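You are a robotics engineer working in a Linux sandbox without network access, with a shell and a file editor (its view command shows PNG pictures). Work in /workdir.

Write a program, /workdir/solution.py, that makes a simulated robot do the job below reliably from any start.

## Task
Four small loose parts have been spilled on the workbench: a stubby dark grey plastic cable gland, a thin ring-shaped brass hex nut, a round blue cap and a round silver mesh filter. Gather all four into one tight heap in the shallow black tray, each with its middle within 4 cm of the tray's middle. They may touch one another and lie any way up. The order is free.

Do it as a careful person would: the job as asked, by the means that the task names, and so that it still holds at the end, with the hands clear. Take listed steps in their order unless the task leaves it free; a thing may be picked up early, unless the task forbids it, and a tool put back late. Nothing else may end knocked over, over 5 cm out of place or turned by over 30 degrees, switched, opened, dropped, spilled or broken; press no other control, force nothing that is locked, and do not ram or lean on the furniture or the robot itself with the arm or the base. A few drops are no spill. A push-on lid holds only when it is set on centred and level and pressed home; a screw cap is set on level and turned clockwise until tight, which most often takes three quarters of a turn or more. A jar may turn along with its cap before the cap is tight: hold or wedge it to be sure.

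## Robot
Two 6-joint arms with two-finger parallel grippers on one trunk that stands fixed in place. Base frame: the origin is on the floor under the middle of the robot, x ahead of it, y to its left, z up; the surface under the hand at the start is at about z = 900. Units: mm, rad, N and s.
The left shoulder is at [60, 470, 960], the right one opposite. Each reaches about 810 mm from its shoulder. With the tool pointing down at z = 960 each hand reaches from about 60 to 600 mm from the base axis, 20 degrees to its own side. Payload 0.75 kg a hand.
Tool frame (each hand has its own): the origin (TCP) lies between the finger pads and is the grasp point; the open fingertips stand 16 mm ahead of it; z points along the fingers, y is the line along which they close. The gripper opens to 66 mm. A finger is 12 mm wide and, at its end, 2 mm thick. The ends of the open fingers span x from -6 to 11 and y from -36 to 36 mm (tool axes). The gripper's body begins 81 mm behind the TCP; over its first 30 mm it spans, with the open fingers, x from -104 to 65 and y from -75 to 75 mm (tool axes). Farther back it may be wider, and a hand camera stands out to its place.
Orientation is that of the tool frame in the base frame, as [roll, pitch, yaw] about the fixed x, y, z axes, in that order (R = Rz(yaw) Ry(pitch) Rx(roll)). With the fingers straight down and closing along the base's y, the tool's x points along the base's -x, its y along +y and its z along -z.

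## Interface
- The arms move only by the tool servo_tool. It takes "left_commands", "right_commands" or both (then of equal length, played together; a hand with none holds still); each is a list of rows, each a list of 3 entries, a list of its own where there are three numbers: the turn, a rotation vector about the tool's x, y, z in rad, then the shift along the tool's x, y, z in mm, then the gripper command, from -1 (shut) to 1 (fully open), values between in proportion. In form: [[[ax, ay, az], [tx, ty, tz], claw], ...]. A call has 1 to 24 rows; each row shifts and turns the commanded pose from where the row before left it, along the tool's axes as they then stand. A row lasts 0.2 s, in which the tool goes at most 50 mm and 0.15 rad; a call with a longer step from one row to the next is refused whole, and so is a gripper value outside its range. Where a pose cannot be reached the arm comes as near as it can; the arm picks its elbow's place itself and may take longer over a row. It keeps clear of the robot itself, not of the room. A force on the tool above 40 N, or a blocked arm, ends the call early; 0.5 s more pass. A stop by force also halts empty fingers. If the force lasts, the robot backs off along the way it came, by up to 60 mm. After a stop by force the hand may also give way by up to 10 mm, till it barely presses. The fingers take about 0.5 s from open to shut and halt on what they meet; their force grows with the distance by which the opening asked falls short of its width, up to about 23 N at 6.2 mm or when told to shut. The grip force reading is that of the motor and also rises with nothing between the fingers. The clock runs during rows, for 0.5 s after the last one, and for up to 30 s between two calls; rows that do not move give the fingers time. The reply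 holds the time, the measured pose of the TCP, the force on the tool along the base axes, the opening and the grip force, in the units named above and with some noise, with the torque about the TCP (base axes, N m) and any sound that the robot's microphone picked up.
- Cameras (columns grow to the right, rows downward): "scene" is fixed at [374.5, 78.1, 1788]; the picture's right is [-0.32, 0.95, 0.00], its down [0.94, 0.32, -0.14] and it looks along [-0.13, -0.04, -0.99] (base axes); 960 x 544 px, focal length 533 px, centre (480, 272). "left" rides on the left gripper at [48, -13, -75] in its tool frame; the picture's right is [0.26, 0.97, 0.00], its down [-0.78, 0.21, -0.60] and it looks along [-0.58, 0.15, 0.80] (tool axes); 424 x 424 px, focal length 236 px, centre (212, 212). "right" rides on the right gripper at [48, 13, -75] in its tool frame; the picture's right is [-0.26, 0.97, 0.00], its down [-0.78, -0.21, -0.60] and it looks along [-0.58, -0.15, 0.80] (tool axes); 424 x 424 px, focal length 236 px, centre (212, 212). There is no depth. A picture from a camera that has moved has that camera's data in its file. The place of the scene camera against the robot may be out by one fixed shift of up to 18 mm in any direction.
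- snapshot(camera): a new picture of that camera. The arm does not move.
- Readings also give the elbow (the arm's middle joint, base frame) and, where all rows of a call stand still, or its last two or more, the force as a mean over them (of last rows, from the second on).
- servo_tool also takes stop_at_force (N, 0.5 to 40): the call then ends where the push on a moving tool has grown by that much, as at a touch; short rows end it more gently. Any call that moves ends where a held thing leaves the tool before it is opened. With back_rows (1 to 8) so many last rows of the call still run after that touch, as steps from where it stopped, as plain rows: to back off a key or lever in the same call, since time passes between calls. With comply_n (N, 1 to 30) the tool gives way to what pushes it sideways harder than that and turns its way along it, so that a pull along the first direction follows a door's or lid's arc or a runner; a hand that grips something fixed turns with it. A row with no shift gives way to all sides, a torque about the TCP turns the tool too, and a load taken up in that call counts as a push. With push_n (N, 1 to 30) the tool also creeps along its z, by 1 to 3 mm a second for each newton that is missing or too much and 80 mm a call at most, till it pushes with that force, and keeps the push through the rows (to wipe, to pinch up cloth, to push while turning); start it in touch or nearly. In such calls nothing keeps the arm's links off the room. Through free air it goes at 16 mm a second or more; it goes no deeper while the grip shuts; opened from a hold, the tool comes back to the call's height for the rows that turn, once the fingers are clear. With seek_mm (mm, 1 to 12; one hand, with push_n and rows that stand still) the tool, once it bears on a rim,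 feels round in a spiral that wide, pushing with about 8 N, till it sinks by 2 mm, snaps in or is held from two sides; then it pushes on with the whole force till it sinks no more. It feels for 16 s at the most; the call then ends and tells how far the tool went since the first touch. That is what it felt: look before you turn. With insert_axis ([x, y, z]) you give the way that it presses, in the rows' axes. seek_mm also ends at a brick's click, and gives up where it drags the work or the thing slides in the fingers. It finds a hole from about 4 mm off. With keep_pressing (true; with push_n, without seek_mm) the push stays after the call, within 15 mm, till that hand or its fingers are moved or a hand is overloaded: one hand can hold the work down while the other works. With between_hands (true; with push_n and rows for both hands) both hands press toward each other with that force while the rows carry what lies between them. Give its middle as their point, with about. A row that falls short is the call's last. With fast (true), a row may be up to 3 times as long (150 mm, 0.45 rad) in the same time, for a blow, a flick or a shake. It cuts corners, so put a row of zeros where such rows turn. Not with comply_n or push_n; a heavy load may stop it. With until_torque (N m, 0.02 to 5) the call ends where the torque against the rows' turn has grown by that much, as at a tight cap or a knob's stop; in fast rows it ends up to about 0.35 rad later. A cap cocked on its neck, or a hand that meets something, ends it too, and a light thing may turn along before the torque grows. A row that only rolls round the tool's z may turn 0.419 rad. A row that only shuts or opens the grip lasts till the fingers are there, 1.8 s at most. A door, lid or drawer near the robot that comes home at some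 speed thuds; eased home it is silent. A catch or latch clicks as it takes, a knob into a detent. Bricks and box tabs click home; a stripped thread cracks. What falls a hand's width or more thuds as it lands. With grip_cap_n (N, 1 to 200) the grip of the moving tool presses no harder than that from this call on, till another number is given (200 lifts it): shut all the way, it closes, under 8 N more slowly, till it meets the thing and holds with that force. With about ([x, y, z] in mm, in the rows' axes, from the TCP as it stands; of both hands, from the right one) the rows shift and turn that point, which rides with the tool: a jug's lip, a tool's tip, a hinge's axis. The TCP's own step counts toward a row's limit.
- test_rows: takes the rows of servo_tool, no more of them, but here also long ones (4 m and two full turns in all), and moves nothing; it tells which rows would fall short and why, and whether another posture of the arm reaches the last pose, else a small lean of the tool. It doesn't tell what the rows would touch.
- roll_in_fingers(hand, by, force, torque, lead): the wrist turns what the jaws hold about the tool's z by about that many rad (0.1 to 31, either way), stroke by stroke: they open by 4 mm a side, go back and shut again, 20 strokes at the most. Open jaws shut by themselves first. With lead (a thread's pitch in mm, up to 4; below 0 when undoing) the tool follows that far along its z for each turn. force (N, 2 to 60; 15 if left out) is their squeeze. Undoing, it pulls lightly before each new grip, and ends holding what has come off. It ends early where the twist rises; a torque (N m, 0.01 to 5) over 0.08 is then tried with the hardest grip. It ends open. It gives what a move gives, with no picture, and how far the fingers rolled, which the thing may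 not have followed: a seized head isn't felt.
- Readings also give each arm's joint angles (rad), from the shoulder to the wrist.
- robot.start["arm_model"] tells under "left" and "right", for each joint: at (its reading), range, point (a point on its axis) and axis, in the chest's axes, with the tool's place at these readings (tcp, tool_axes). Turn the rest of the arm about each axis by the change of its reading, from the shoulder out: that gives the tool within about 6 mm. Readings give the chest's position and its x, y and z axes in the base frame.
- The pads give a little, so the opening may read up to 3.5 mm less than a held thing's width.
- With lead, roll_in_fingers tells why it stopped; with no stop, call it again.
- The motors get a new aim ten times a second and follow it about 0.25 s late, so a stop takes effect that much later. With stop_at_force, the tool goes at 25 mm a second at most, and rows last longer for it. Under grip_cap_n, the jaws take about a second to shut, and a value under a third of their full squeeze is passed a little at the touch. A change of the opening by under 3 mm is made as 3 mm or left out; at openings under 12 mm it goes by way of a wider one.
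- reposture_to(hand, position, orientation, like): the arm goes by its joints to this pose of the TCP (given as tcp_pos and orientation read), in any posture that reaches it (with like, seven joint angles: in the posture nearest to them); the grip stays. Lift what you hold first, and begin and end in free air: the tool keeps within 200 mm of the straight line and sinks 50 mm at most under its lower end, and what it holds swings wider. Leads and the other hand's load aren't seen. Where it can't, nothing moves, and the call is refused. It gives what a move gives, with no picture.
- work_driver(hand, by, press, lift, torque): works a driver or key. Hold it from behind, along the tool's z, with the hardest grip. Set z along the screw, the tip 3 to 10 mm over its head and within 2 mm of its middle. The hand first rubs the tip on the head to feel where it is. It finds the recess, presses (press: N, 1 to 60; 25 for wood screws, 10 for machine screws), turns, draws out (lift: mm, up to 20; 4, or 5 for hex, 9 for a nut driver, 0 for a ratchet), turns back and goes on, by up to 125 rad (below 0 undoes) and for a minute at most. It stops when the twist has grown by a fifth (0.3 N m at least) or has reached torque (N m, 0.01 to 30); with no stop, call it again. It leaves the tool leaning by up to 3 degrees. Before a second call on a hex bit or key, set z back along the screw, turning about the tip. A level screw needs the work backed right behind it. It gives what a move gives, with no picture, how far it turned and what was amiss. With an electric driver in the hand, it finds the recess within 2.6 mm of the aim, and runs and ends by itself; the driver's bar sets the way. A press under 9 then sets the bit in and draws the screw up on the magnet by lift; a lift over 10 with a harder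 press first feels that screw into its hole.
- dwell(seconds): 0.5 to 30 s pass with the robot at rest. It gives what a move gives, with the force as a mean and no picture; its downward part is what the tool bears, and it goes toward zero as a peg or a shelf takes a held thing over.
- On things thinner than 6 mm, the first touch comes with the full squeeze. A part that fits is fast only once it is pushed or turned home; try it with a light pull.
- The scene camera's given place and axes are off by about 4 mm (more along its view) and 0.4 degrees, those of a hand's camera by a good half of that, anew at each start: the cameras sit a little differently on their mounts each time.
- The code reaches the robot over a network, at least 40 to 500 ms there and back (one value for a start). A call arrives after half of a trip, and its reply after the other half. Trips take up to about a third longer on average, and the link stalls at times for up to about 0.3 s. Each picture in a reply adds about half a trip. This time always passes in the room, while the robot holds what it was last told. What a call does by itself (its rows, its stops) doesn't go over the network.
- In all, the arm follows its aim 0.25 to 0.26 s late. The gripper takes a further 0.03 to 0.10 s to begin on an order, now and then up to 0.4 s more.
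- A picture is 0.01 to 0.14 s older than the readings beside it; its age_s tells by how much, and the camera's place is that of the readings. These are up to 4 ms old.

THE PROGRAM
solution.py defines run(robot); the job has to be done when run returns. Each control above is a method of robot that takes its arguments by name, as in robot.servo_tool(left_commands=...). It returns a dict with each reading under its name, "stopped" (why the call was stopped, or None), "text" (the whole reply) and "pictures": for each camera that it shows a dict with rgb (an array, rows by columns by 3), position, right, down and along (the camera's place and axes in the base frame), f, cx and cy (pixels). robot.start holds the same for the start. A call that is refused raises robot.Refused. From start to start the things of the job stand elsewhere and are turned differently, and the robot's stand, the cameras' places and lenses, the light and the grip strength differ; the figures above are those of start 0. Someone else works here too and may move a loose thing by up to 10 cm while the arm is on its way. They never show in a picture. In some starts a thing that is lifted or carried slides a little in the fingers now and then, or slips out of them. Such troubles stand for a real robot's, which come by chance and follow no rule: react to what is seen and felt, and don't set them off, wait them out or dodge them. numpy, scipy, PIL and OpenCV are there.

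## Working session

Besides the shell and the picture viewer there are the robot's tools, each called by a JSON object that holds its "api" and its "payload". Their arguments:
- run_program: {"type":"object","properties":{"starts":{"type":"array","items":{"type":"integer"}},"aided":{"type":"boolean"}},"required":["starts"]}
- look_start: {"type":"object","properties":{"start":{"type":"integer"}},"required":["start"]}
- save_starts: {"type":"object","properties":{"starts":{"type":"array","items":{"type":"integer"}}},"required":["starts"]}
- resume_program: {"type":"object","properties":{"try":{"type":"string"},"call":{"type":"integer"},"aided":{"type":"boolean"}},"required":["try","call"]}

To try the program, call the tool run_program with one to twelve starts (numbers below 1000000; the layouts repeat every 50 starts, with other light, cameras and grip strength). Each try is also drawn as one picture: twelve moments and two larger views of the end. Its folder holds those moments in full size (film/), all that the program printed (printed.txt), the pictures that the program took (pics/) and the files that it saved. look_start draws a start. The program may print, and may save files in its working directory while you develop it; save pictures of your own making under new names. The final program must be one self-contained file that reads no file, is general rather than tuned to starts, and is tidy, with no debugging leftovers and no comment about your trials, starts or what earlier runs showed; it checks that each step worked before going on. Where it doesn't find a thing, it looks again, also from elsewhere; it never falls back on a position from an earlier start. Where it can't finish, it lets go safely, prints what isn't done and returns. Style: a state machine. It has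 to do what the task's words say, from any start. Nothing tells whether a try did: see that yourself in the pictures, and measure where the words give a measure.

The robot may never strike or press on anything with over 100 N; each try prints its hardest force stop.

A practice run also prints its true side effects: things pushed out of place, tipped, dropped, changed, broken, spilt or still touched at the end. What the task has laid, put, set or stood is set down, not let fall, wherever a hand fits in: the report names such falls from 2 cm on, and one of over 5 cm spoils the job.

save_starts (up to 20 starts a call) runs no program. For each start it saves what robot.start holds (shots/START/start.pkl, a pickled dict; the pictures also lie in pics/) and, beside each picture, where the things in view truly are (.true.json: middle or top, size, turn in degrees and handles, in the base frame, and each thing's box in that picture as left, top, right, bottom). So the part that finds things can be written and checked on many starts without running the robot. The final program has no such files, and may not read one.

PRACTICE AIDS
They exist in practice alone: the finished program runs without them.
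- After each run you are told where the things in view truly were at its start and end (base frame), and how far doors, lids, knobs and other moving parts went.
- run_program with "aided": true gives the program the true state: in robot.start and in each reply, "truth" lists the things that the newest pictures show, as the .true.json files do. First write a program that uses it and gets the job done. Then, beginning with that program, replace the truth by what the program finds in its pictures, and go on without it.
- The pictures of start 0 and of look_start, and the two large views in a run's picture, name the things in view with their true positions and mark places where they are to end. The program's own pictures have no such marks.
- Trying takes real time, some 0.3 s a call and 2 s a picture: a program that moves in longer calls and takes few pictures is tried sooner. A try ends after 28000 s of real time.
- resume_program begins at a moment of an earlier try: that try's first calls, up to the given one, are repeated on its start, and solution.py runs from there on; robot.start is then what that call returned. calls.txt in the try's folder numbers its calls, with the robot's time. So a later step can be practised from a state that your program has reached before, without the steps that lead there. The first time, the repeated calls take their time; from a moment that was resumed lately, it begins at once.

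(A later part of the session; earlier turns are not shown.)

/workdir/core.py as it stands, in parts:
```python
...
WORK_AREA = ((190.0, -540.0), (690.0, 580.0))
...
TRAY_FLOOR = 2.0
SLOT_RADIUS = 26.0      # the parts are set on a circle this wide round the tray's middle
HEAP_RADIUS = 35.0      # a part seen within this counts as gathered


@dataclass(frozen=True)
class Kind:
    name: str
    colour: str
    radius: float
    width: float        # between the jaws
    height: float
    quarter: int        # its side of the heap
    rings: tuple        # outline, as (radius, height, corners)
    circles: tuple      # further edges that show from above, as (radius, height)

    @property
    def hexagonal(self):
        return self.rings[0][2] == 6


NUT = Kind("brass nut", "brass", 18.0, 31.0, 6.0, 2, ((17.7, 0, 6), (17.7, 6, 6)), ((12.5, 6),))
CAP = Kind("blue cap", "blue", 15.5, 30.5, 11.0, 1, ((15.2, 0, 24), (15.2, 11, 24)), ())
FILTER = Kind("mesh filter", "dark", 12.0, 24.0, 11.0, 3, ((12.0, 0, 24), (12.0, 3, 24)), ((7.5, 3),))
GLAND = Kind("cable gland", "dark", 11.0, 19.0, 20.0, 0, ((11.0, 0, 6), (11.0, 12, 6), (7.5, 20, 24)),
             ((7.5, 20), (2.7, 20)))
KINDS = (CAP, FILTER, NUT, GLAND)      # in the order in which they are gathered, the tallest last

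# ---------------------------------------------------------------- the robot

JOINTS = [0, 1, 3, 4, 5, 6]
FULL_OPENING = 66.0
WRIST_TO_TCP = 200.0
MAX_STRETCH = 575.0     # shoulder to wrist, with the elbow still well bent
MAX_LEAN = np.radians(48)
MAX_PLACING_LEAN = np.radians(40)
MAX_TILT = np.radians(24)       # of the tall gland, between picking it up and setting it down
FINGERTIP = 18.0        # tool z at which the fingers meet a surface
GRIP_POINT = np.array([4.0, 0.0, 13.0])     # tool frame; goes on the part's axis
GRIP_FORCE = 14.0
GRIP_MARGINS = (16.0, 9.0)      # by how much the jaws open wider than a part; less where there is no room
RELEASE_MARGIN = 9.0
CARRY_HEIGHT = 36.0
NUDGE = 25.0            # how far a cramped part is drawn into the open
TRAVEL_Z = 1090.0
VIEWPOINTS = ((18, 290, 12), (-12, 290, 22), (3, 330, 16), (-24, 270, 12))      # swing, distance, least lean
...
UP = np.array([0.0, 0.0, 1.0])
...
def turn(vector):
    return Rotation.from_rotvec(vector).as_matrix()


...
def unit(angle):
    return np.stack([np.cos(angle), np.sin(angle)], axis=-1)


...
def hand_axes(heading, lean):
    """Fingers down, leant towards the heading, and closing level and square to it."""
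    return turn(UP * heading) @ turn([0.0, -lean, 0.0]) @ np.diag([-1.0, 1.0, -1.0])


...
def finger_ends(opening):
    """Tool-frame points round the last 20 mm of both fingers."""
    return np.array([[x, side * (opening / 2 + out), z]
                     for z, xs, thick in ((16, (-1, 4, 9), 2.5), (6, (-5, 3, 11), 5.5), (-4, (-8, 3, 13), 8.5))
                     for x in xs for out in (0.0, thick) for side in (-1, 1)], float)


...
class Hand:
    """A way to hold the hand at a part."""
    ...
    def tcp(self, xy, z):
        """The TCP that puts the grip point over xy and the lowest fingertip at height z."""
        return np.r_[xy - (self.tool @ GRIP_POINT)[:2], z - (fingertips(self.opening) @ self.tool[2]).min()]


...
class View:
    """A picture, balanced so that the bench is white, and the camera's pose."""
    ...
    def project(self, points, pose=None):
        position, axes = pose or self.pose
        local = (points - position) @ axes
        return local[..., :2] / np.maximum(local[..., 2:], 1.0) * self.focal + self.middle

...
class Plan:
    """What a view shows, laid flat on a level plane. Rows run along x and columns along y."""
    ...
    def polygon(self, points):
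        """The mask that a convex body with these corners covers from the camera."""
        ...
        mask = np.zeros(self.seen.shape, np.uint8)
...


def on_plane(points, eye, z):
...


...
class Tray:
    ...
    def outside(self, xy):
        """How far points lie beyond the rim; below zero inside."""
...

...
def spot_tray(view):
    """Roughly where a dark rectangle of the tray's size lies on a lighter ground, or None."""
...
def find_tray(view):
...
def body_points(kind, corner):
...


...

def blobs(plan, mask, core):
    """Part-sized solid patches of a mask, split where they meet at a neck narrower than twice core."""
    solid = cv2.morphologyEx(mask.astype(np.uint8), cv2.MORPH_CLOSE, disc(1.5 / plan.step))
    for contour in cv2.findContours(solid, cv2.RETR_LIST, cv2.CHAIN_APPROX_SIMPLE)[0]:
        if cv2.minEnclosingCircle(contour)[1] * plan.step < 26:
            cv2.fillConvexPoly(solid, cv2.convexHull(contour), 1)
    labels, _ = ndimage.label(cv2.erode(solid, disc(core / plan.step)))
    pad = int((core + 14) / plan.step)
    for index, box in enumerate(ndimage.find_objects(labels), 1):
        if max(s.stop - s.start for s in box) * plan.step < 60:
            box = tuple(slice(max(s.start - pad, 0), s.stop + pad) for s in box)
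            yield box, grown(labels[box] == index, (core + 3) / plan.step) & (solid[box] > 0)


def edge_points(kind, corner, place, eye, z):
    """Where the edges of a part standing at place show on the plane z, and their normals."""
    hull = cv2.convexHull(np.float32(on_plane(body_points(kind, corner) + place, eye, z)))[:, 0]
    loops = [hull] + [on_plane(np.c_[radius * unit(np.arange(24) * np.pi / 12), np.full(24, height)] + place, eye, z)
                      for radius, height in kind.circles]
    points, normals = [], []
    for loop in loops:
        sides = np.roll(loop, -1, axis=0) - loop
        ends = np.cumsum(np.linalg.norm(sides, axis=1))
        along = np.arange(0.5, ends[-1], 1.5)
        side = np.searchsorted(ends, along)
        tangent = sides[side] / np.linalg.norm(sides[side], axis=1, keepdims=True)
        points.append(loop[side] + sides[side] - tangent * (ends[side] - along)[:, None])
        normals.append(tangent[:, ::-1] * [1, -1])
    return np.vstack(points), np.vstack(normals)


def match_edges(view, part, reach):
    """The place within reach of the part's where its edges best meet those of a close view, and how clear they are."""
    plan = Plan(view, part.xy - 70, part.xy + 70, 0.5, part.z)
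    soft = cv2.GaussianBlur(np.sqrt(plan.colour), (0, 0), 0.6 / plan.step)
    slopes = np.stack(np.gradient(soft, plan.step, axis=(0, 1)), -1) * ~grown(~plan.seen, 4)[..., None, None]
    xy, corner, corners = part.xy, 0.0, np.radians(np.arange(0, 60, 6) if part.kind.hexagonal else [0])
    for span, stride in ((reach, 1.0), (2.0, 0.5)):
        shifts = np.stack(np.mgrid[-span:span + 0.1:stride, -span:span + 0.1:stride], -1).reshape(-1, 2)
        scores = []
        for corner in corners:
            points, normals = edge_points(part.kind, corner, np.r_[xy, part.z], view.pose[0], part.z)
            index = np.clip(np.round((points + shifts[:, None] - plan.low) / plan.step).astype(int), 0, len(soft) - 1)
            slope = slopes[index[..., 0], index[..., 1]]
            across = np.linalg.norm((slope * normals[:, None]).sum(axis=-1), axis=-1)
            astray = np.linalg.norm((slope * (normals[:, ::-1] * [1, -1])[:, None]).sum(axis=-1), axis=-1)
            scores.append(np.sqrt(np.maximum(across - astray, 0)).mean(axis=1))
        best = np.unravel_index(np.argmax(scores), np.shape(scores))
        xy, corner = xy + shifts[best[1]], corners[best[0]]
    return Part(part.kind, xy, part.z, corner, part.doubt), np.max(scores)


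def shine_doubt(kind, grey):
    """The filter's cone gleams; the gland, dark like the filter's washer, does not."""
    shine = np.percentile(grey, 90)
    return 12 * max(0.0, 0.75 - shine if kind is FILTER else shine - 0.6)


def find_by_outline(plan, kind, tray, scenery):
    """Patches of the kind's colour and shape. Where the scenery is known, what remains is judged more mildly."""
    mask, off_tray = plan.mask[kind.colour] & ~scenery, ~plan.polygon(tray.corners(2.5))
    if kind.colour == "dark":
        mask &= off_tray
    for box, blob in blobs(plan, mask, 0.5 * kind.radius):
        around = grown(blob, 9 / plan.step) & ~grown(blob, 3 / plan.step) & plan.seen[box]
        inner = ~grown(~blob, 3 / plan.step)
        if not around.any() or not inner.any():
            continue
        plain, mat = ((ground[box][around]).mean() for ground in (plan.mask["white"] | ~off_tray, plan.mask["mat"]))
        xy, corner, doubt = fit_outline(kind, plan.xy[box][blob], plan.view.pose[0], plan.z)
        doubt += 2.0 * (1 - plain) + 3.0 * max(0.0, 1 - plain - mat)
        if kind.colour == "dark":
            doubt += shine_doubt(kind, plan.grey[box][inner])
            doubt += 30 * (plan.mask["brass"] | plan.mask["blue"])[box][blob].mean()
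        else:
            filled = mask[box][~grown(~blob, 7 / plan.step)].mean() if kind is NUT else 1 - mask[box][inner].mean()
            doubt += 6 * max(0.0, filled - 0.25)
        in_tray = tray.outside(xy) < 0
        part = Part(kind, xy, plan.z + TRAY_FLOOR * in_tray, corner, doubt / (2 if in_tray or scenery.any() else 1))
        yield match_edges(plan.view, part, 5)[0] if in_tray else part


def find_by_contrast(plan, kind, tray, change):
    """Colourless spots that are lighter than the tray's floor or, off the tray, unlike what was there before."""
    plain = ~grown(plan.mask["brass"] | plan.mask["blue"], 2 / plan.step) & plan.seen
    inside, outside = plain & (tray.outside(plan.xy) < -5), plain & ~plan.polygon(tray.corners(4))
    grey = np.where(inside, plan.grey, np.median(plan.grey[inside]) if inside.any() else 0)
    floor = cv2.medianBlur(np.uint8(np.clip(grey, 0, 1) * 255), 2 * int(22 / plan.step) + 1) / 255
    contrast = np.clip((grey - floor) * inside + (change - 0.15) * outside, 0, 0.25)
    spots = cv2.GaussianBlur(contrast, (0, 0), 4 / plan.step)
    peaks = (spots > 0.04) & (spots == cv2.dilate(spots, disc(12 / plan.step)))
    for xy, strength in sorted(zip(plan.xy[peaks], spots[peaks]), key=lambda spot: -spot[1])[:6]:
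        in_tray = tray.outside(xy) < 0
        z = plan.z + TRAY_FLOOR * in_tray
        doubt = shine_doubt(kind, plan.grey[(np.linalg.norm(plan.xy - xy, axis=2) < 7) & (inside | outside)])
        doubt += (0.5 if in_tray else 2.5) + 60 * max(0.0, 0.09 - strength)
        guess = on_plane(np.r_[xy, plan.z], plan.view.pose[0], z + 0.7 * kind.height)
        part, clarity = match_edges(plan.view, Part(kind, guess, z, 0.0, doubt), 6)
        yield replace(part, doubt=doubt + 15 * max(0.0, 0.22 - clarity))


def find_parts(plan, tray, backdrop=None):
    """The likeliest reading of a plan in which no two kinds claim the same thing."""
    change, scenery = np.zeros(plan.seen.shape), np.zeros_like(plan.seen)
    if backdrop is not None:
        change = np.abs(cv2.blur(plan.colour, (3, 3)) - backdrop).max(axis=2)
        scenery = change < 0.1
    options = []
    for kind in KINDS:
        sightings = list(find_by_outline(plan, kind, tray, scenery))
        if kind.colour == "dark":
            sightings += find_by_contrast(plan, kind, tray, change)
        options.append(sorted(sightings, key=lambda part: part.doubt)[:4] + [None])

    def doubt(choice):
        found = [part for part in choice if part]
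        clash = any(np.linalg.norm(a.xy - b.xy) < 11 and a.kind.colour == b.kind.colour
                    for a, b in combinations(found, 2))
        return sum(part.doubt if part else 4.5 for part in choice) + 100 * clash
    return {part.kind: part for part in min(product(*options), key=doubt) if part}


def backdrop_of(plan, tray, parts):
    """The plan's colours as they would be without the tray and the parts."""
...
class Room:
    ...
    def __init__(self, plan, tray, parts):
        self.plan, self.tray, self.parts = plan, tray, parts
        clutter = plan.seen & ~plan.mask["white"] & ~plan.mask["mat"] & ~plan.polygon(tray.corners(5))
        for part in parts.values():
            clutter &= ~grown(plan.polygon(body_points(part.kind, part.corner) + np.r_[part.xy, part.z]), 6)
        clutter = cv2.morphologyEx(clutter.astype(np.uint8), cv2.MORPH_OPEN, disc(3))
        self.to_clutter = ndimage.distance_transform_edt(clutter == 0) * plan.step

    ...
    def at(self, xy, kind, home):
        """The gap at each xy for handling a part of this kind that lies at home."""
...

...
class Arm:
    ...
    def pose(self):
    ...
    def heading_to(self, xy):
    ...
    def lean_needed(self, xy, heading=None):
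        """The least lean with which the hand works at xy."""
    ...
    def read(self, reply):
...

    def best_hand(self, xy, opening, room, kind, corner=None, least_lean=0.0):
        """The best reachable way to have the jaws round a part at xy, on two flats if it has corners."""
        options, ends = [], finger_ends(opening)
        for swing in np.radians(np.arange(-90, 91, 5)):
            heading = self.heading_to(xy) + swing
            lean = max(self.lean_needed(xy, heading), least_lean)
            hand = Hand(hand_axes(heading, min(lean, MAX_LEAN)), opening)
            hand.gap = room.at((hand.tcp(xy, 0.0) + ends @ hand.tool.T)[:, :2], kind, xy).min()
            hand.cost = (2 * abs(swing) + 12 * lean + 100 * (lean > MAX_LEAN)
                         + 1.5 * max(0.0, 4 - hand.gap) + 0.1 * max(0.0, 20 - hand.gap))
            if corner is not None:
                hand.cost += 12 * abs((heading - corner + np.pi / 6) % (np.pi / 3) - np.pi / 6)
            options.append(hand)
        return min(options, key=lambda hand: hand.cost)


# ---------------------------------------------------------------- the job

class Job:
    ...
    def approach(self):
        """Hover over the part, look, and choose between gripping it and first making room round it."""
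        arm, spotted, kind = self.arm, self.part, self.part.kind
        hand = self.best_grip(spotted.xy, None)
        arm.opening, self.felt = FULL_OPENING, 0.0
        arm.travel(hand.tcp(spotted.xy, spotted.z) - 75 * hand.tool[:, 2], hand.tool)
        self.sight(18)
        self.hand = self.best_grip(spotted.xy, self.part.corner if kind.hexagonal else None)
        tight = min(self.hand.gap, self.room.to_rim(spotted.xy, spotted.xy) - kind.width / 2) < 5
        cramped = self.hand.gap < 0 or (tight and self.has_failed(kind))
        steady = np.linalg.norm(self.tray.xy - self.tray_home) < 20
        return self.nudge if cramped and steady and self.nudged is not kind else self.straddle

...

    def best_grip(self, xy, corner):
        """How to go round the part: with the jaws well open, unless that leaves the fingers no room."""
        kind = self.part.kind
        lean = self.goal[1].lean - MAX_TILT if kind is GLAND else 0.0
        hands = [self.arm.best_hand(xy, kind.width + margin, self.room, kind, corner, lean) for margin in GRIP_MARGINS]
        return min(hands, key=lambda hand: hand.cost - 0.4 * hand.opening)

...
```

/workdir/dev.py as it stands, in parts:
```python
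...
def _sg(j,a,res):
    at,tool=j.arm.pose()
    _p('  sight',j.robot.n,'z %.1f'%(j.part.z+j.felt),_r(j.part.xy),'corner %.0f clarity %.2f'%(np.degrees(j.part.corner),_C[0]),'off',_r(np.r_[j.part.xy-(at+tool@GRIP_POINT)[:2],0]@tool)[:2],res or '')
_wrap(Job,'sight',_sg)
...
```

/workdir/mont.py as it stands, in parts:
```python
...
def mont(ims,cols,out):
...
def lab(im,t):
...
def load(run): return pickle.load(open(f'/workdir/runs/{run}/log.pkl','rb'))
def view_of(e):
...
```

```bash
cd /workdir && cat > mm2.py <<'EOF'
import sys
from mont import *
ims=[]
for a in sys.argv[1:]:
    run,ns=a.split(':'); L={e['n']:e for e in load(run)}
    for n in map(int,ns.split(',')):
        e=L[n]; rgb=np.ascontiguousarray(np.array(e['pic']['rgb'])[...,:3])
        if e['cam']=='scene':
            v=View(e['pic']); c=np.int32(v.project(np.array(e['truth']['mesh filter']['centre'],float))); h=30
        else:
            v=View(e['pic'],e['pose']); c=np.int32(v.project(np.r_[e['xy'],905])); h=60
        rgb=np.pad(rgb,((h,h),(h,h),(0,0)))[c[1]:c[1]+2*h,c[0]:c[0]+2*h]
        ims.append(lab(cv2.resize(rgb,(240,240),interpolation=cv2.INTER_CUBIC),run[9:]+' %d'%n))
mont(ims,6,'pics/m.png')
EOF
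grep SURVEY runs/018_start62/dev.txt | tail -4 | cut -c1-200; python3 mm2.py 018_start62:115,118,121,127,144,150 018_start63:237,240,243,258,268,298,311,320,330,348 018_start59:133,162
```

```text
SURVEY 218 t416 tray [367.0, 29.0] cap[26.0, 12.0]/29:0.6 nut[-17.0, -20.0]/27:0.5 gland[-11.0, 20.0]/23:0.5 ERR [-0.0, 1.0] [-0.0, -0.0] [1.0, 1.0] 
SURVEY 255 t495 tray [367.0, 29.0] cap[26.0, 12.0]/29:0.6 nut[-17.0, -20.0]/26:0.5 gland[-11.0, 20.0]/23:0.5 ERR [-0.0, 1.0] [-0.0, 0.0] [1.0, 1.0] 
SURVEY 292 t574 tray [367.0, 29.0] cap[26.0, 12.0]/29:0.6 nut[-17.0, -20.0]/26:0.5 gland[-11.0, 20.0]/23:0.5 ERR [-0.0, 1.0] [-0.0, 0.0] [1.0, 1.0] 
SURVEY 329 t653 tray [367.0, 29.0] cap[26.0, 12.0]/29:0.6 nut[-17.0, -20.0]/26:0.5 gland[-11.0, 20.0]/23:0.5 ERR [-0.0, 1.0] [-0.0, -0.0] [1.0, 1.0] 
```

View /workdir/pics/m.png

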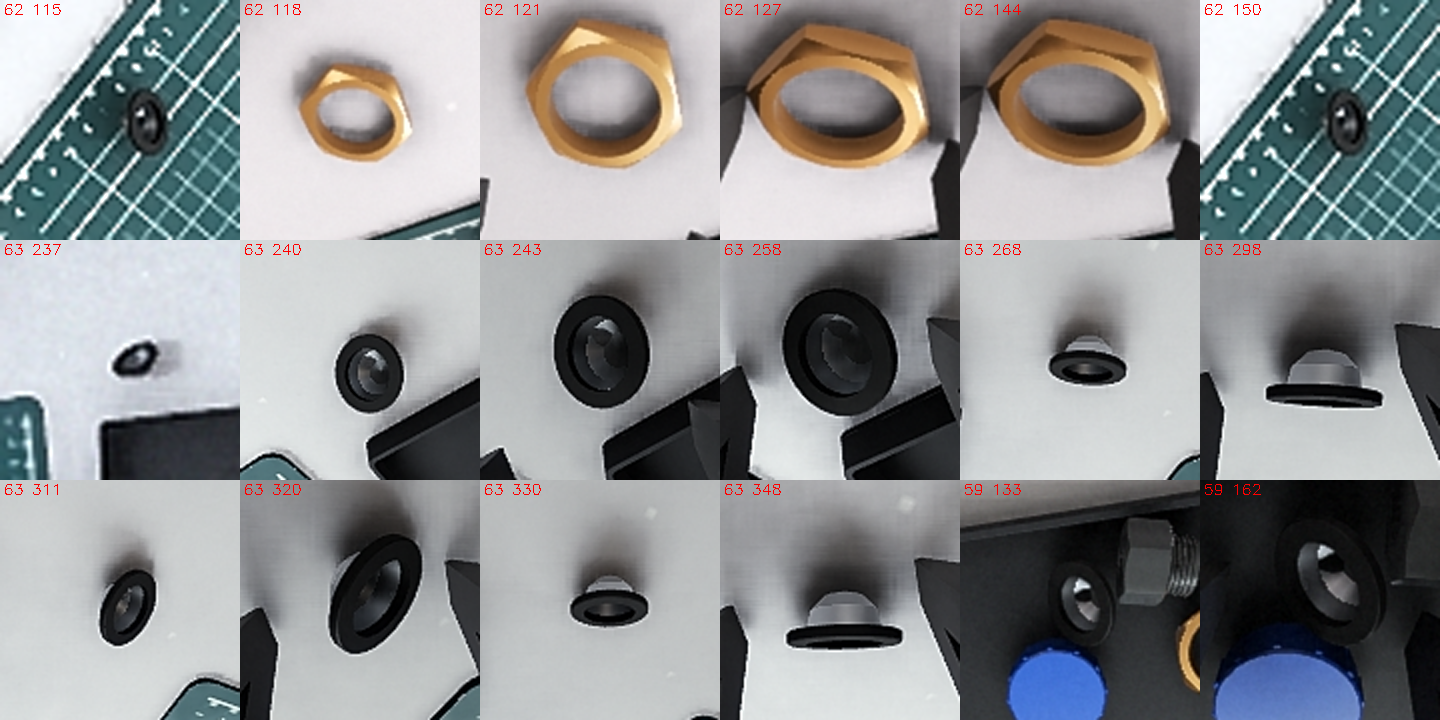

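```bash
cd /workdir && cp core.py core_v4.py && cat t_seq.py && cat mont.py && python3 t_seq.py '018*' | tail -40 | cut -c1-150
```

```text
import sys,glob
from mont import *
N={'brass nut':'brass back nut','blue cap':'thread cap','mesh filter':'mesh filter','cable gland':'cable gland'}
for d in sorted(glob.glob('runs/'+sys.argv[1])):
    try: L=[e for e in load(d[5:]) if e['cam']=='scene']
    except: continue
    back=None; out=[]; last=None
    for e in L:
        v=View(e['pic']); tray=find_tray(v)
        if tray is None: out.append('%d:notray'%e['n']); tray=spot_tray(v)
        plan=Plan(v,*WORK_AREA,1.0); parts=find_parts(plan,tray,back)
        if back is None and sum(p.doubt<3 for p in parts.values())==4:
            back=backdrop_of(plan,tray,parts); T=e['truth']
            off=np.mean([p.xy-T[N[k.name]]['centre'][:2] for k,p in parts.items()],axis=0)
        for k in KINDS:
            t=np.array(e['truth'][N[k.name]]['centre'])
            if k not in parts: out.append('%d:MISS %s o%.0f z%.0f'%(e['n'],k.name,tray.outside(t[:2]+off),t[2])); continue
            err=np.linalg.norm(parts[k].xy-off-t[:2])
            if err>6 or parts[k].doubt>2.5: out.append('%d:%s e%.0f d%.1f o%.0f'%(e['n'],k.name.split()[1],err,parts[k].doubt,tray.outside(t[:2]+off)))
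    print(d[5:],len(L),'; '.join(out))
import sys,pickle,numpy as np,cv2
from core import *
def mont(ims,cols,out):
    h=max(i.shape[0] for i in ims); w=max(i.shape[1] for i in ims)
    rows=(len(ims)+cols-1)//cols
    M=np.zeros((rows*h,cols*w,3),np.uint8)
    for k,i in enumerate(ims): M[k//cols*h:k//cols*h+i.shape[0],k%cols*w:k%cols*w+i.shape[1]]=i
    cv2.imwrite(out,M[...,::-1])
def lab(im,t):
    im=np.ascontiguousarray(im); cv2.putText(im,str(t),(3,14),0,0.5,(255,0,0),1); return im
def load(run): return pickle.load(open(f'/workdir/runs/{run}/log.pkl','rb'))
def view_of(e):
    v=View(e['pic'],e.get('pose'))
    if 'hidden' in e: v.hidden=e['hidden']
    return v
if __name__=='__main__':
    L={e['n']:e for e in load(sys.argv[1])}
    mont([lab(np.array(L[int(n)]['pic']['rgb'])[...,:3],n) for n in sys.argv[2:]],4,'/workdir/pics/m.png')
018_start59 14 169:MISS mesh filter o-14 z909; 187:MISS mesh filter o-14 z909; 213:MISS mesh filter o-13 z908; 227:MISS mesh filter o-13 z908; 328:fil
018_start62 12 52:filter e228 d3.5 o133; 76:filter e79 d3.2 o133; 98:filter e81 d3.2 o133; 115:filter e82 d3.9 o133; 150:filter e90 d4.0 o133; 188:MIS
018_start63 14 
018_start66 20 150:filter e3 d2.8 o-28; 186:filter e165 d3.0 o-28; 209:filter e178 d2.7 o-28; 234:filter e5 d3.1 o-29; 260:filter e6 d3.1 o-29
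018_start72 17 
```

```bash
cd /workdir && python3 - <<'EOF'
s = open('core.py').read()
def rep(a, b, n=1):
    global s
    assert s.count(a) == n, (a, s.count(a))
    s = s.replace(a, b)
def between(a, b, new):
    global s
    i = s.index(a); j = s.index(b, i)
    s = s[:i] + new + s[j:]

rep("HEAP_RADIUS = 35.0 ", "HEAP_RADIUS = 34.0 ")
between("@dataclass\nclass Part:", "def blobs(", '''@dataclass
class Part:
    kind: Kind
    xy: np.ndarray
    z: float                # of what it lies on
    yaw: float = 0.0        # bearing of one of its six corners, or of its slope when it is toppled
    toppled: bool = False   # the filter may rest on its dome, with its washer at a slant
    doubt: float = 0.0      # about 1 for a clear sighting

    def postures(self):
        """The part in each way that it may lie."""
        ways = [(yaw, False) for yaw in (range(0, 60, 5) if self.kind.hexagonal else [0])]
        ways += [(yaw, True) for yaw in range(0, 360, 15) if self.kind is FILTER]
        return [replace(self, yaw=np.radians(yaw), toppled=toppled) for yaw, toppled in ways]

    def ring(self, radius, height, corners=24):
        points = np.c_[radius * unit(np.arange(corners) * 2 * np.pi / corners), np.full(corners, height)]
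        if self.toppled:
            points = (points - UP * 1.5) @ turn([0.0, np.pi / 4, 0.0]).T + UP * 9.5
        return points @ turn(UP * self.yaw).T + np.r_[self.xy, self.z]

    def body(self):
        return np.vstack([self.ring(*ring) for ring in self.kind.rings])

    def askew(self, heading):
        """By what angle jaws with this heading miss closing on two flats, or level across a slanting washer."""
        if not self.kind.hexagonal and not self.toppled:
            return 0.0
        period = np.pi if self.toppled else np.pi / 3
        return abs((heading - self.yaw + period / 2) % period - period / 2)


def fit_outline(kind, blob, eye, z):
    """The part whose outline best matches the blob's; its doubt is the misfit."""
    directions = unit(np.arange(36) * np.pi / 18)
    extent = (blob @ directions.T).max(axis=0)
    design = np.c_[directions, np.ones(36)]
    fits = []
    for part in Part(kind, blob.mean(axis=0), z).postures():
        body, shift, weight = part.body(), np.zeros(2), np.ones(36)
        for _ in range(4):
            gap = extent - (on_plane(body + np.r_[shift, 0.0], eye, z) @ directions.T).max(axis=0)
            step = np.linalg.lstsq(design * weight[:, None], gap * weight, rcond=None)[0]
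            rest = gap - design @ step
            shift, weight = shift + step[:2], 1 / np.sqrt(1 + (rest / 1.5) ** 2)
        misfit = np.sqrt(np.mean(rest ** 2)) + 0.7 * abs(step[2]) + 0.3 * part.toppled
        fits.append(replace(part, xy=part.xy + shift, doubt=misfit))
    return min(fits, key=lambda part: part.doubt)


''')
between("def edge_points(", "    points, normals = [], []", '''def edge_points(part, eye):
    """Where the part's edges show on the plane that it lies on, and their normals."""
    loops = [cv2.convexHull(np.float32(on_plane(part.body(), eye, part.z)))[:, 0]]
    loops += [on_plane(part.ring(*circle), eye, part.z) for circle in part.kind.circles]
''')
between("    xy, corner, corners = part.xy, 0.0,", "def find_by_outline(", '''    for span, stride in ((reach, 1.0), (2.0, 0.5)):
        shifts = np.stack(np.mgrid[-span:span + 0.1:stride, -span:span + 0.1:stride], -1).reshape(-1, 2)
        postures, scores = part.postures(), []
        for posture in postures:
            points, normals = edge_points(posture, view.pose[0])
            index = np.clip(np.round((points + shifts[:, None] - plan.low) / plan.step).astype(int), 0, len(soft) - 1)
            slope = slopes[index[..., 0], index[..., 1]]
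            across = np.linalg.norm((slope * normals[:, None]).sum(axis=-1), axis=-1)
            astray = np.linalg.norm((slope * (normals[:, ::-1] * [1, -1])[:, None]).sum(axis=-1), axis=-1)
            scores.append(np.sqrt(np.maximum(across - astray, 0)).mean(axis=1) * (0.9 if posture.toppled else 1.0))
        best = np.unravel_index(np.argmax(scores), np.shape(scores))
        part = replace(postures[best[0]], xy=part.xy + shifts[best[1]])
    return part, np.max(scores)


def shine_doubt(part, grey):
    """The filter's dome gleams where it is uppermost; the gland, dark like the filter's washer, does not."""
    shine = np.percentile(grey, 90)
    doubt = 12 * max(0.0, 0.75 - shine if part.kind is FILTER else shine - 0.6)
    return min(doubt, 1.5) if part.toppled else doubt


''')
rep('''        xy, corner, doubt = fit_outline(kind, plan.xy[box][blob], plan.view.pose[0], plan.z)
        doubt += 2.0 * (1 - plain) + 3.0 * max(0.0, 1 - plain - mat)
''', '''        part = fit_outline(kind, plan.xy[box][blob], plan.view.pose[0], plan.z)
        doubt = part.doubt + 2.0 * (1 - plain) + 3.0 * max(0.0, 1 - plain - mat)
''')
rep("doubt += shine_doubt(kind, plan.grey[box][inner])", "doubt += shine_doubt(part, plan.grey[box][inner])")
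rep('''        in_tray = tray.outside(xy) < 0
        part = Part(kind, xy, plan.z + TRAY_FLOOR * in_tray, corner, doubt / (2 if in_tray or scenery.any() else 1))
''', '''        in_tray = tray.outside(part.xy) < 0
        part = replace(part, z=plan.z + TRAY_FLOOR * in_tray, doubt=doubt / (2 if in_tray or scenery.any() else 1))
''')
rep('''        doubt = shine_doubt(kind, plan.grey[(np.linalg.norm(plan.xy - xy, axis=2) < 7) & (inside | outside)])
        doubt += (0.5 if in_tray else 2.5) + 60 * max(0.0, 0.09 - strength)
        guess = on_plane(np.r_[xy, plan.z], plan.view.pose[0], z + 0.7 * kind.height)
        part, clarity = match_edges(plan.view, Part(kind, guess, z, 0.0, doubt), 6)
        yield replace(part, doubt=doubt + 15 * max(0.0, 0.22 - clarity))
''', '''        guess = on_plane(np.r_[xy, plan.z], plan.view.pose[0], z + 0.7 * kind.height)
        part, clarity = match_edges(plan.view, Part(kind, guess, z), 6)
        doubt = shine_doubt(part, plan.grey[(np.linalg.norm(plan.xy - xy, axis=2) < 7) & (inside | outside)])
        doubt += (0.5 if in_tray else 2.5) + 60 * max(0.0, 0.09 - strength) + 15 * max(0.0, 0.22 - clarity)
        yield replace(part, doubt=doubt)
''')
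rep("plan.polygon(body_points(part.kind, part.corner) + np.r_[part.xy, part.z])", "plan.polygon(part.body())")
between("    def best_hand(", "# ---------------------------------------------------------------- the job", '''    def best_hand(self, xy, opening, room, kind, askew=lambda heading: 0.0, least_lean=0.0):
        """The best reachable way to have the jaws round a part at xy, and as square to it as may be."""
        options, ends = [], finger_ends(opening)
        for swing in np.radians(np.arange(-90, 91, 5)):
            heading = self.heading_to(xy) + swing
            lean = max(self.lean_needed(xy, heading), least_lean)
            hand = Hand(hand_axes(heading, min(lean, MAX_LEAN)), opening)
            hand.gap = room.at((hand.tcp(xy, 0.0) + ends @ hand.tool.T)[:, :2], kind, xy).min()
            hand.cost = (2 * abs(swing) + 12 * lean + 100 * (lean > MAX_LEAN) + 12 * askew(heading)
                         + 1.5 * max(0.0, 4 - hand.gap) + 0.1 * max(0.0, 20 - hand.gap))
            options.append(hand)
        return min(options, key=lambda hand: hand.cost)


''')
rep("hand = self.best_grip(spotted.xy, None)", "hand = self.best_grip(spotted.xy, lambda heading: 0.0)")
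rep("self.hand = self.best_grip(spotted.xy, self.part.corner if kind.hexagonal else None)", "self.hand = self.best_grip(spotted.xy, self.part.askew)")
rep("def best_grip(self, xy, corner):", "def best_grip(self, xy, askew):")
rep("self.room, kind, corner, lean)", "self.room, kind, askew, lean)")
open('core.py', 'w').write(s)
EOF
grep -n "corner\b" core.py; sed -i "s/'corner %.0f clarity %.2f'%(np.degrees(j.part.corner),_C\[0\])/'%s %.0f clarity %.2f'%('TOPPLED' if j.part.toppled else 'yaw',np.degrees(j.part.yaw),_C[0])/" dev.py; grep -c TOPPLED dev.py
cat > t_seq.py <<'EOF'
import sys,glob,time
from mont import *
from multiprocessing import Pool
N={'brass nut':'brass back nut','blue cap':'thread cap','mesh filter':'mesh filter','cable gland':'cable gland'}
def one(d):
    try: L=[e for e in load(d[5:]) if e['cam']=='scene']
    except: return None
    back=None; out=[]; last=None; ft=0; t0=time.process_time()
    for e in L:
        v=View(e['pic']); tray=find_tray(v)
        if tray is None: out.append('%d:notray'%e['n']); tray=spot_tray(v)
        plan=Plan(v,*WORK_AREA,1.0); parts=find_parts(plan,tray,back)
        if back is None and sum(p.doubt<3 for p in parts.values())==4:
            back=backdrop_of(plan,tray,parts); T=e['truth']
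            off=np.mean([p.xy-T[N[k.name]]['centre'][:2] for k,p in parts.items()],axis=0)
        for k in KINDS:
            t=np.array(e['truth'][N[k.name]]['centre'])
            if k not in parts: out.append('%d:MISS %s o%.0f z%.0f'%(e['n'],k.name.split()[1],tray.outside(t[:2]+off),t[2])); continue
            err=np.linalg.norm(parts[k].xy-off-t[:2]); tp=getattr(parts[k],'toppled',0)
            if err>5 or parts[k].doubt>3.2: out.append('%d:%s%s e%.0f d%.1f o%.0f'%(e['n'],k.name.split()[1],'T'*tp,err,parts[k].doubt,tray.outside(t[:2]+off)))
    return '%s %d (%.1fs) %s'%(d[5:],len(L),(time.process_time()-t0)/len(L),'; '.join(out)) if out or len(sys.argv)>2 else None
with Pool(4) as p:
    for r in p.imap(one,sorted(glob.glob('runs/'+sys.argv[1]))):
        if r: print(r)
EOF
nproc; OMP_NUM_THREADS=1 python3 t_seq.py '018*' all | cut -c1-400
```

```text
1
2
018_start59 14 (2.8s) 169:MISS filter o-14 z909; 187:MISS filter o-14 z909; 213:MISS filter o-13 z908; 227:MISS filter o-13 z908; 291:gland e6 d1.4 o-36
018_start62 12 (2.6s) 52:filterT e287 d1.3 o133; 52:gland e288 d2.7 o134; 76:filter e79 d3.2 o133; 98:filter e81 d3.2 o133; 115:filter e82 d3.9 o133; 150:filter e90 d4.0 o133; 188:filterT e5 d4.0 o132; 218:filterT e5 d4.0 o132; 255:filterT e5 d4.0 o132; 292:filterT e5 d4.0 o132; 329:filterT e5 d4.0 o132
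018_start63 14 (2.8s) 
018_start66 20 (2.9s) 186:filterT e74 d1.5 o-28; 186:gland e71 d1.5 o44; 209:filterT e74 d1.5 o-28; 209:gland e71 d1.6 o44; 234:filterT e75 d1.5 o-29; 234:gland e72 d1.2 o44
018_start72 17 (3.1s) 97:gland e6 d1.4 o-41; 390:gland e6 d1.0 o-59
```

```bash
cd /workdir && cat > t_cand.py <<'EOF'
import sys
from mont import *
import core
N={'brass nut':'brass back nut','blue cap':'thread cap','mesh filter':'mesh filter','cable gland':'cable gland'}
ims=[]
for a in sys.argv[1:]:
    run,n=a.split(':'); L=[e for e in load(run) if e['cam']=='scene']
    e=L[0]; v=View(e['pic']); tray=find_tray(v); plan=Plan(v,*WORK_AREA,1.0); parts=find_parts(plan,tray); back=backdrop_of(plan,tray,parts)
    off=np.mean([p.xy-e['truth'][N[k.name]]['centre'][:2] for k,p in parts.items()],axis=0)
    e=next(x for x in L if x['n']==int(n)); v=View(e['pic']); tray=find_tray(v); plan=Plan(v,*WORK_AREA,1.0)
    change=np.abs(cv2.blur(plan.colour,(3,3))-back).max(axis=2); scenery=change<0.1
    T={k:np.array(e['truth'][N[k.name]]['centre'][:2])+off for k in KINDS}
    print(a)
    for k in (FILTER,GLAND):
        for how,c in (('outl',find_by_outline(plan,k,tray,scenery)),('cont',find_by_contrast(plan,k,tray,change))):
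            for p in c:
                near=min(KINDS,key=lambda q:np.linalg.norm(T[q]-p.xy))
                if p.doubt<7: print('  ',k.name[:6],how,'T' if p.toppled else ' ','d%.1f'%p.doubt,'at',near.name,'%.0f'%np.linalg.norm(T[near]-p.xy),'shine %.2f'%np.percentile(plan.grey[np.linalg.norm(plan.xy-p.xy,axis=2)<7],90))
        i=np.int32(T[k]-plan.low); 
        crop=np.clip(plan.colour[i[0]-30:i[0]+30,i[1]-30:i[1]+30]*230,0,255).astype(np.uint8)
        ims.append(lab(cv2.resize(crop,(200,200),interpolation=cv2.INTER_CUBIC),a[9:]+k.name[5:]))
mont(ims,8,'pics/m.png')
EOF
python3 t_cand.py 018_start66:186 018_start62:52 018_start62:115 018_start59:169
```

```text
018_start66:186
   mesh f outl T d1.5 at cable gland 2 shine 0.43
   mesh f cont T d4.0 at cable gland 2 shine 0.44
   mesh f cont   d3.0 at brass nut 4 shine 0.92
   mesh f cont T d2.8 at mesh filter 1 shine 0.49
   mesh f cont T d6.1 at brass nut 26 shine 0.94
   mesh f cont T d6.4 at brass nut 20 shine 0.98
   cable  outl   d0.6 at cable gland 2 shine 0.44
   cable  cont   d2.5 at cable gland 2 shine 0.43
   cable  cont   d1.5 at mesh filter 3 shine 0.16
018_start62:52
   mesh f outl T d1.3 at cable gland 1 shine 0.39
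   mesh f outl   d5.1 at mesh filter 0 shine 0.37
   mesh f cont T d4.0 at cable gland 1 shine 0.39
   mesh f cont T d4.0 at mesh filter 5 shine 0.39
   mesh f cont   d3.5 at brass nut 5 shine 0.90
   cable  outl   d0.6 at cable gland 2 shine 0.39
   cable  outl   d2.7 at mesh filter 1 shine 0.36
   cable  cont   d2.5 at cable gland 2 shine 0.39
   cable  cont   d2.7 at mesh filter 3 shine 0.39
   cable  cont   d7.0 at brass nut 2 shine 0.90
018_start62:115
   mesh f outl   d4.7 at mesh filter 1 shine 0.38
   mesh f cont T d2.4 at cable gland 2 shine 0.39
   mesh f cont T d4.0 at mesh filter 5 shine 0.39
   mesh f cont   d3.9 at brass nut 2 shine 0.93
   cable  outl   d2.3 at mesh filter 1 shine 0.37
   cable  cont   d0.5 at cable gland 1 shine 0.40
   cable  cont   d2.7 at mesh filter 3 shine 0.40
018_start59:169
   mesh f cont T d2.6 at cable gland 2 shine 0.38
   cable  cont   d1.2 at cable gland 5 shine 0.38
```

View /workdir/pics/m.png

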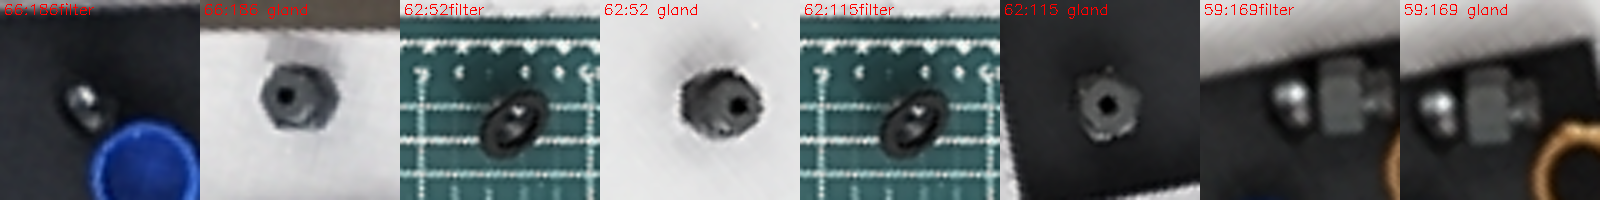

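```bash
cd /workdir && cat > t_stat.py <<'EOF'
import sys,glob
from mont import *
N={'brass nut':'brass back nut','blue cap':'thread cap','mesh filter':'mesh filter','cable gland':'cable gland'}
R={}
for d in sorted(glob.glob('runs/009*')+glob.glob('runs/010*')+glob.glob('runs/018*')+glob.glob('runs/015*')+glob.glob('runs/008*')):
    try: L=[e for e in load(d[5:]) if e['cam']=='scene']
    except: continue
    seen=set()
    for e in L:
        T=e['truth']
        if 'antistatic tray' not in T: continue
        todo=[k for k in (FILTER,GLAND) if (k.name,tuple(np.round(np.array(T[N[k.name]]['centre'])/2))) not in seen]
        if not todo: continue
        v=View(e['pic']); tray=find_tray(v)
        if tray is None: continue
        off=tray.xy-T['antistatic tray']['centre'][:2]
        for k in todo:
            c=np.array(T[N[k.name]]['centre']); seen.add((k.name,tuple(np.round(c/2))))
            xy=c[:2]+off; o=tray.outside(xy)
            if abs(o)<13: continue
            h=c[2]-(902 if o<0 else 900)
            top=(h>6.0) if k is FILTER else (h<9.7)
            p=Plan(v,xy-15,xy+15,1.0,z=c[2]+2)
            g=p.grey[np.linalg.norm(p.xy-xy,axis=2)<7]
            R.setdefault((k.name,'top' if top else 'up','in' if o<0 else 'out'),[]).append(np.percentile(g,[10,25,40,50,90,98]))
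np.set_printoptions(precision=2,suppress=True,linewidth=160)
for k,v in sorted(R.items()):
    v=np.array(v); print(k,len(v)); 
    w=np.c_[v,v[:,2]/v[:,5],v[:,3]/v[:,4]]
    for q in (0,10,50,90,100): print('    ',q,np.percentile(w,q,axis=0))
EOF
python3 t_stat.py
```

```text
('cable gland', 'top', 'in') 45
     0 [0.12 0.16 0.22 0.27 0.38 0.39 0.52 0.65]
     10 [0.14 0.19 0.25 0.32 0.38 0.4  0.56 0.74]
     50 [0.21 0.28 0.34 0.37 0.43 0.46 0.77 0.93]
     90 [0.29 0.36 0.42 0.43 0.45 0.5  0.88 0.96]
     100 [0.34 0.39 0.43 0.44 0.46 0.51 0.93 0.97]
('cable gland', 'top', 'out') 9
     0 [0.18 0.24 0.29 0.32 0.38 0.41 0.43 0.64]
     10 [0.2  0.27 0.31 0.34 0.39 0.41 0.64 0.74]
     50 [0.23 0.32 0.37 0.38 0.41 0.46 0.77 0.94]
     90 [0.29 0.36 0.4  0.43 0.49 0.57 0.88 0.96]
     100 [0.33 0.37 0.41 0.44 0.65 0.91 0.89 0.97]
('cable gland', 'up', 'in') 36
     0 [0.05 0.19 0.26 0.31 0.38 0.41 0.48 0.75]
     10 [0.06 0.22 0.3  0.34 0.4  0.43 0.54 0.83]
     50 [0.12 0.28 0.35 0.37 0.42 0.52 0.66 0.88]
     90 [0.19 0.34 0.4  0.42 0.48 0.62 0.8  0.92]
     100 [0.2  0.37 0.43 0.46 0.5  0.74 0.92 0.95]
('cable gland', 'up', 'out') 38
     0 [0.05 0.2  0.28 0.29 0.39 0.4  0.32 0.46]
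     10 [0.1  0.22 0.28 0.31 0.4  0.45 0.49 0.72]
     50 [0.19 0.27 0.34 0.38 0.44 0.55 0.59 0.79]
     90 [0.23 0.33 0.37 0.4  0.54 0.77 0.72 0.89]
     100 [0.27 0.34 0.42 0.45 0.93 1.01 0.84 0.91]
('mesh filter', 'top', 'in') 5
     0 [0.12 0.16 0.22 0.28 0.72 0.91 0.23 0.39]
     10 [0.16 0.22 0.3  0.37 0.76 0.94 0.29 0.45]
     50 [0.23 0.32 0.42 0.54 1.03 1.09 0.41 0.55]
     90 [0.25 0.37 0.55 0.63 1.05 1.09 0.52 0.63]
     100 [0.27 0.4  0.62 0.66 1.05 1.09 0.57 0.63]
('mesh filter', 'top', 'out') 1
     0 [0.12 0.16 0.19 0.2  0.39 0.65 0.28 0.52]
     10 [0.12 0.16 0.19 0.2  0.39 0.65 0.28 0.52]
     50 [0.12 0.16 0.19 0.2  0.39 0.65 0.28 0.52]
     90 [0.12 0.16 0.19 0.2  0.39 0.65 0.28 0.52]
     100 [0.12 0.16 0.19 0.2  0.39 0.65 0.28 0.52]
('mesh filter', 'up', 'in') 88
     0 [0.07 0.1  0.13 0.16 0.45 0.59 0.14 0.22]
     10 [0.09 0.13 0.16 0.2  0.6  0.85 0.17 0.3 ]
     50 [0.22 0.36 0.49 0.62 0.98 1.06 0.41 0.58]
     90 [0.43 0.55 0.7  0.77 1.06 1.14 0.64 0.76]
     100 [0.54 0.64 0.75 0.86 1.09 1.19 0.71 0.85]
('mesh filter', 'up', 'out') 50
     0 [0.09 0.12 0.19 0.22 0.58 0.67 0.17 0.31]
     10 [0.13 0.23 0.32 0.37 0.72 1.   0.35 0.52]
     50 [0.27 0.57 0.7  0.77 1.01 1.08 0.63 0.74]
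     90 [0.49 0.69 0.77 0.81 1.08 1.18 0.72 0.81]
     100 [0.56 0.75 0.86 0.9  1.16 1.21 0.86 0.9 ]
```

```bash
cd /workdir && python3 - <<'EOF'
s = open('core.py').read()
def rep(a, b, n=1):
    global s
    assert s.count(a) == n, (a, s.count(a))
    s = s.replace(a, b)
def between(a, b, new):
    global s
    i = s.index(a); j = s.index(b, i)
    s = s[:i] + new + s[j:]
between("def shine_doubt(", "def find_by_outline(", '''def shine_doubt(kind, grey):
    """The gland is evenly dull. The filter's dome gleams or, toppled, shows as a glint in a black hollow."""
    middling, shine = np.percentile(grey, [50, 90])
    evenness = middling / max(shine, 0.01)
    if kind is GLAND:
        return 12 * max(0.0, shine - 0.6) + 8 * max(0.0, 0.68 - evenness)
    return min(12 * max(0.0, 0.75 - shine), 1.0 + 8 * max(0.0, evenness - 0.55))


''')
rep("shine_doubt(part, plan.grey[box][inner])", "shine_doubt(kind, plan.grey[box][inner])")
between("        in_tray = tray.outside(xy) < 0\n        z = plan.z", "def find_parts(", '''        distance, in_tray = np.linalg.norm(plan.xy - xy, axis=2), tray.outside(xy) < 0
        if not in_tray and plan.mask["dark"][distance < kind.radius].mean() < 0.2:
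            continue
        z = plan.z + TRAY_FLOOR * in_tray
        guess = on_plane(np.r_[xy, plan.z], plan.view.pose[0], z + 0.7 * kind.height)
        part, clarity = match_edges(plan.view, Part(kind, guess, z), 6)
        doubt = shine_doubt(kind, plan.grey[(distance < 7) & (inside | outside)])
        doubt += (0.5 if in_tray else 2.5) + 60 * max(0.0, 0.09 - strength) + 15 * max(0.0, 0.22 - clarity)
        yield replace(part, doubt=doubt)


''')
rep("(change - 0.15) * outside, 0, 0.25)", "(change - 0.15) * outside, 0, 0.6 if kind is FILTER else 0.25)")
open('core.py', 'w').write(s)
EOF
export OMP_NUM_THREADS=1; sed -i 's/Pool(4)/Pool(2)/' t_seq.py; python3 t_seq.py '018*' all | cut -c1-400;  python3 t_seq.py '0[01][09]*' | cut -c1-400
```

```text
018_start59 14 (2.2s) 291:gland e6 d1.4 o-36
018_start62 12 (2.1s) 52:filter e0 d3.3 o133; 76:filter e0 d3.3 o133; 98:filter e0 d3.3 o133; 218:filter e0 d3.3 o132; 255:filter e1 d3.4 o132; 329:filter e0 d3.3 o132
018_start63 14 (2.4s) 
018_start66 20 (2.3s) 
018_start72 17 (2.5s) 97:gland e6 d1.4 o-41; 390:gland e6 d1.0 o-59
009_start10 14 (2.1s) 111:filter e1 d3.5 o26; 129:filter e1 d3.5 o24; 148:filter e1 d3.5 o24
009_start12 11 (2.2s) 4:cap e6 d0.8 o54; 4:filter e6 d0.9 o135; 4:nut e5 d1.0 o108; 4:gland e6 d1.1 o133; 31:filter e6 d0.4 o135; 31:nut e5 d0.5 o108; 31:gland e6 d0.6 o133; 53:nut e5 d0.5 o108; 53:gland e6 d0.6 o133; 78:gland e6 d0.6 o133; 209:filterT e5 d2.0 o-32; 237:filterT e6 d2.0 o-32
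009_start77 17 (2.1s) 314:gland e6 d1.5 o-49; 352:gland e5 d1.5 o-49
009_start9 10 (1.9s) 162:filterT e5 d0.6 o-67; 215:filterT e6 d0.7 o-67; 244:gland e6 d1.6 o-47
010_start10 10 (1.9s) 93:gland e6 d1.2 o-38; 135:gland e6 d1.3 o-39; 158:gland e7 d1.4 o-40; 191:gland e6 d1.6 o-40; 217:gland e6 d1.3 o-64
010_start13 15 (1.8s) 203:filterT e2 d3.3 o-20; 203:gland e5 d0.4 o33; 229:gland e5 d0.4 o33; 254:gland e5 d1.2 o-55; 299:gland e5 d1.4 o-55
010_start14 13 (1.7s) 106:gland e7 d1.4 o-15
```

```bash
cd /workdir && export OMP_NUM_THREADS=1; cat > t_hand.py <<'EOF'
import sys,glob
from mont import *
ims=[]; errs=[]
for pat in sys.argv[1:]:
  for d in sorted(glob.glob('runs/'+pat)):
    try: L=load(d[5:])
    except: continue
    out=[]
    for e in L:
        if e['cam']=='scene' or e.get('kind')!='mesh filter' or e['tip']>1010: continue
        T=e['truth']; c=np.array(T['mesh filter']['centre']); off=e['tray']['xy']-T['antistatic tray']['centre'][:2]
        tray=Tray(**e['tray']); z=900+2*(tray.outside(e['xy'])<0)
        v=view_of(e); p,cl=match_edges(v,Part(FILTER,e['xy'],z),12)
        err=np.linalg.norm(p.xy-c[:2]-off); h=c[2]-z
        if p.toppled or h>5.9:
            out.append('%d:%s%.0f c%.2f e%.0f h%.0f'%(e['n'],'T' if p.toppled else 'u',np.degrees(p.yaw),cl,err,h))
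            rgb=np.ascontiguousarray(np.array(e['pic']['rgb'])[...,:3]); cc=np.int32(v.project(np.r_[p.xy,z+6])); H=50
            rgb=cv2.resize(np.pad(rgb,((H,H),(H,H),(0,0)))[cc[1]:cc[1]+2*H,cc[0]:cc[0]+2*H],(150,150),interpolation=cv2.INTER_CUBIC)
            for q in v.project(np.vstack([p.ring(12,3),p.ring(7.5,3,12)])):
                cv2.circle(rgb,tuple(int(a) for a in (q-cc+H+.5)*1.5),1,(0,255,0) if p.toppled else (255,255,0),-1)
            ims.append(lab(rgb,d[14:]+' %d'%e['n']))
        else: errs.append(err)
    if out: print(d[5:],'; '.join(out))
print('upright',len(errs),np.percentile(errs,[50,90,100]))
if ims: mont(ims[::max(1,len(ims)//40+ (len(ims)>40))][:40],10,'pics/m.png')
EOF
python3 t_hand.py '01[567]*' | cut -c1-300; python3 t_hand.py '018*' '010*' | cut -c1-420
```

```text
upright 75 [1.94234397 3.70255636 6.51279634]
018_start59 133:T285 c0.21 e2 h6; 138:T285 c0.22 e3 h6; 145:T285 c0.22 e3 h6; 154:T300 c0.23 e3 h6; 162:T285 c0.21 e4 h6; 248:T285 c0.26 e3 h6; 270:T210 c0.25 e2 h5; 277:T210 c0.27 e2 h5
018_start62 101:u0 c0.23 e83 h9; 118:u0 c0.25 e80 h9; 121:u0 c0.26 e80 h9; 127:u0 c0.24 e78 h9; 136:u0 c0.24 e77 h9; 144:u0 c0.24 e77 h9
018_start63 138:T90 c0.26 e14 h5; 240:T300 c0.40 e4 h6; 243:T300 c0.41 e3 h6; 250:T240 c0.33 e2 h6; 258:T180 c0.33 e4 h6; 268:T15 c0.47 e3 h6; 271:T15 c0.49 e3 h6; 280:T15 c0.52 e3 h6; 288:T15 c0.61 e4 h6; 298:T15 c0.61 e3 h6; 311:T120 c0.40 e1 h6; 314:T105 c0.41 e1 h6; 320:T105 c0.39 e2 h6; 330:T30 c0.42 e4 h6; 333:T15 c0.43 e3 h6; 340:T30 c0.44 e3 h6; 348:T15 c0.45 e2 h6
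018_start66 153:T315 c0.23 e3 h6; 156:T315 c0.24 e3 h6; 162:T315 c0.22 e1 h6; 171:T315 c0.25 e3 h6; 180:T315 c0.26 e4 h6; 193:u0 c0.30 e165 h8; 263:T315 c0.24 e4 h6; 280:T270 c0.25 e2 h6; 283:T270 c0.25 e1 h6; 299:T90 c0.25 e2 h6; 318:T45 c0.26 e2 h6; 321:T15 c0.28 e22 h6; 329:T315 c0.23 e32 h6; 341:T45 c0.24 e2 h6; 356:T45 c0.27 e3 h6; 360:T345 c0.23 e27 h6; 371:T315 c0.22 e34 h6; 417:T30 c0.35 e4 h6; 436:T345 c0.35
010_start10 123:T240 c0.25 e11 h6; 138:T255 c0.28 e14 h6; 141:T270 c0.32 e15 h6; 147:T105 c0.30 e1 h6
010_start13 161:T135 c0.23 e6 h6; 184:T135 c0.25 e2 h6; 188:T120 c0.26 e2 h6; 195:u0 c0.24 e4 h6; 302:T180 c0.20 e7 h6; 320:T75 c0.23 e3 h6; 323:T75 c0.29 e3 h6; 330:T75 c0.22 e3 h6; 338:T75 c0.21 e3 h6
010_start77 163:u0 c0.43 e7 h12; 177:T240 c0.23 e4 h6; 180:T225 c0.24 e4 h6; 186:T225 c0.22 e4 h6
upright 59 [2.15418703 5.41745731 8.91897344]
```

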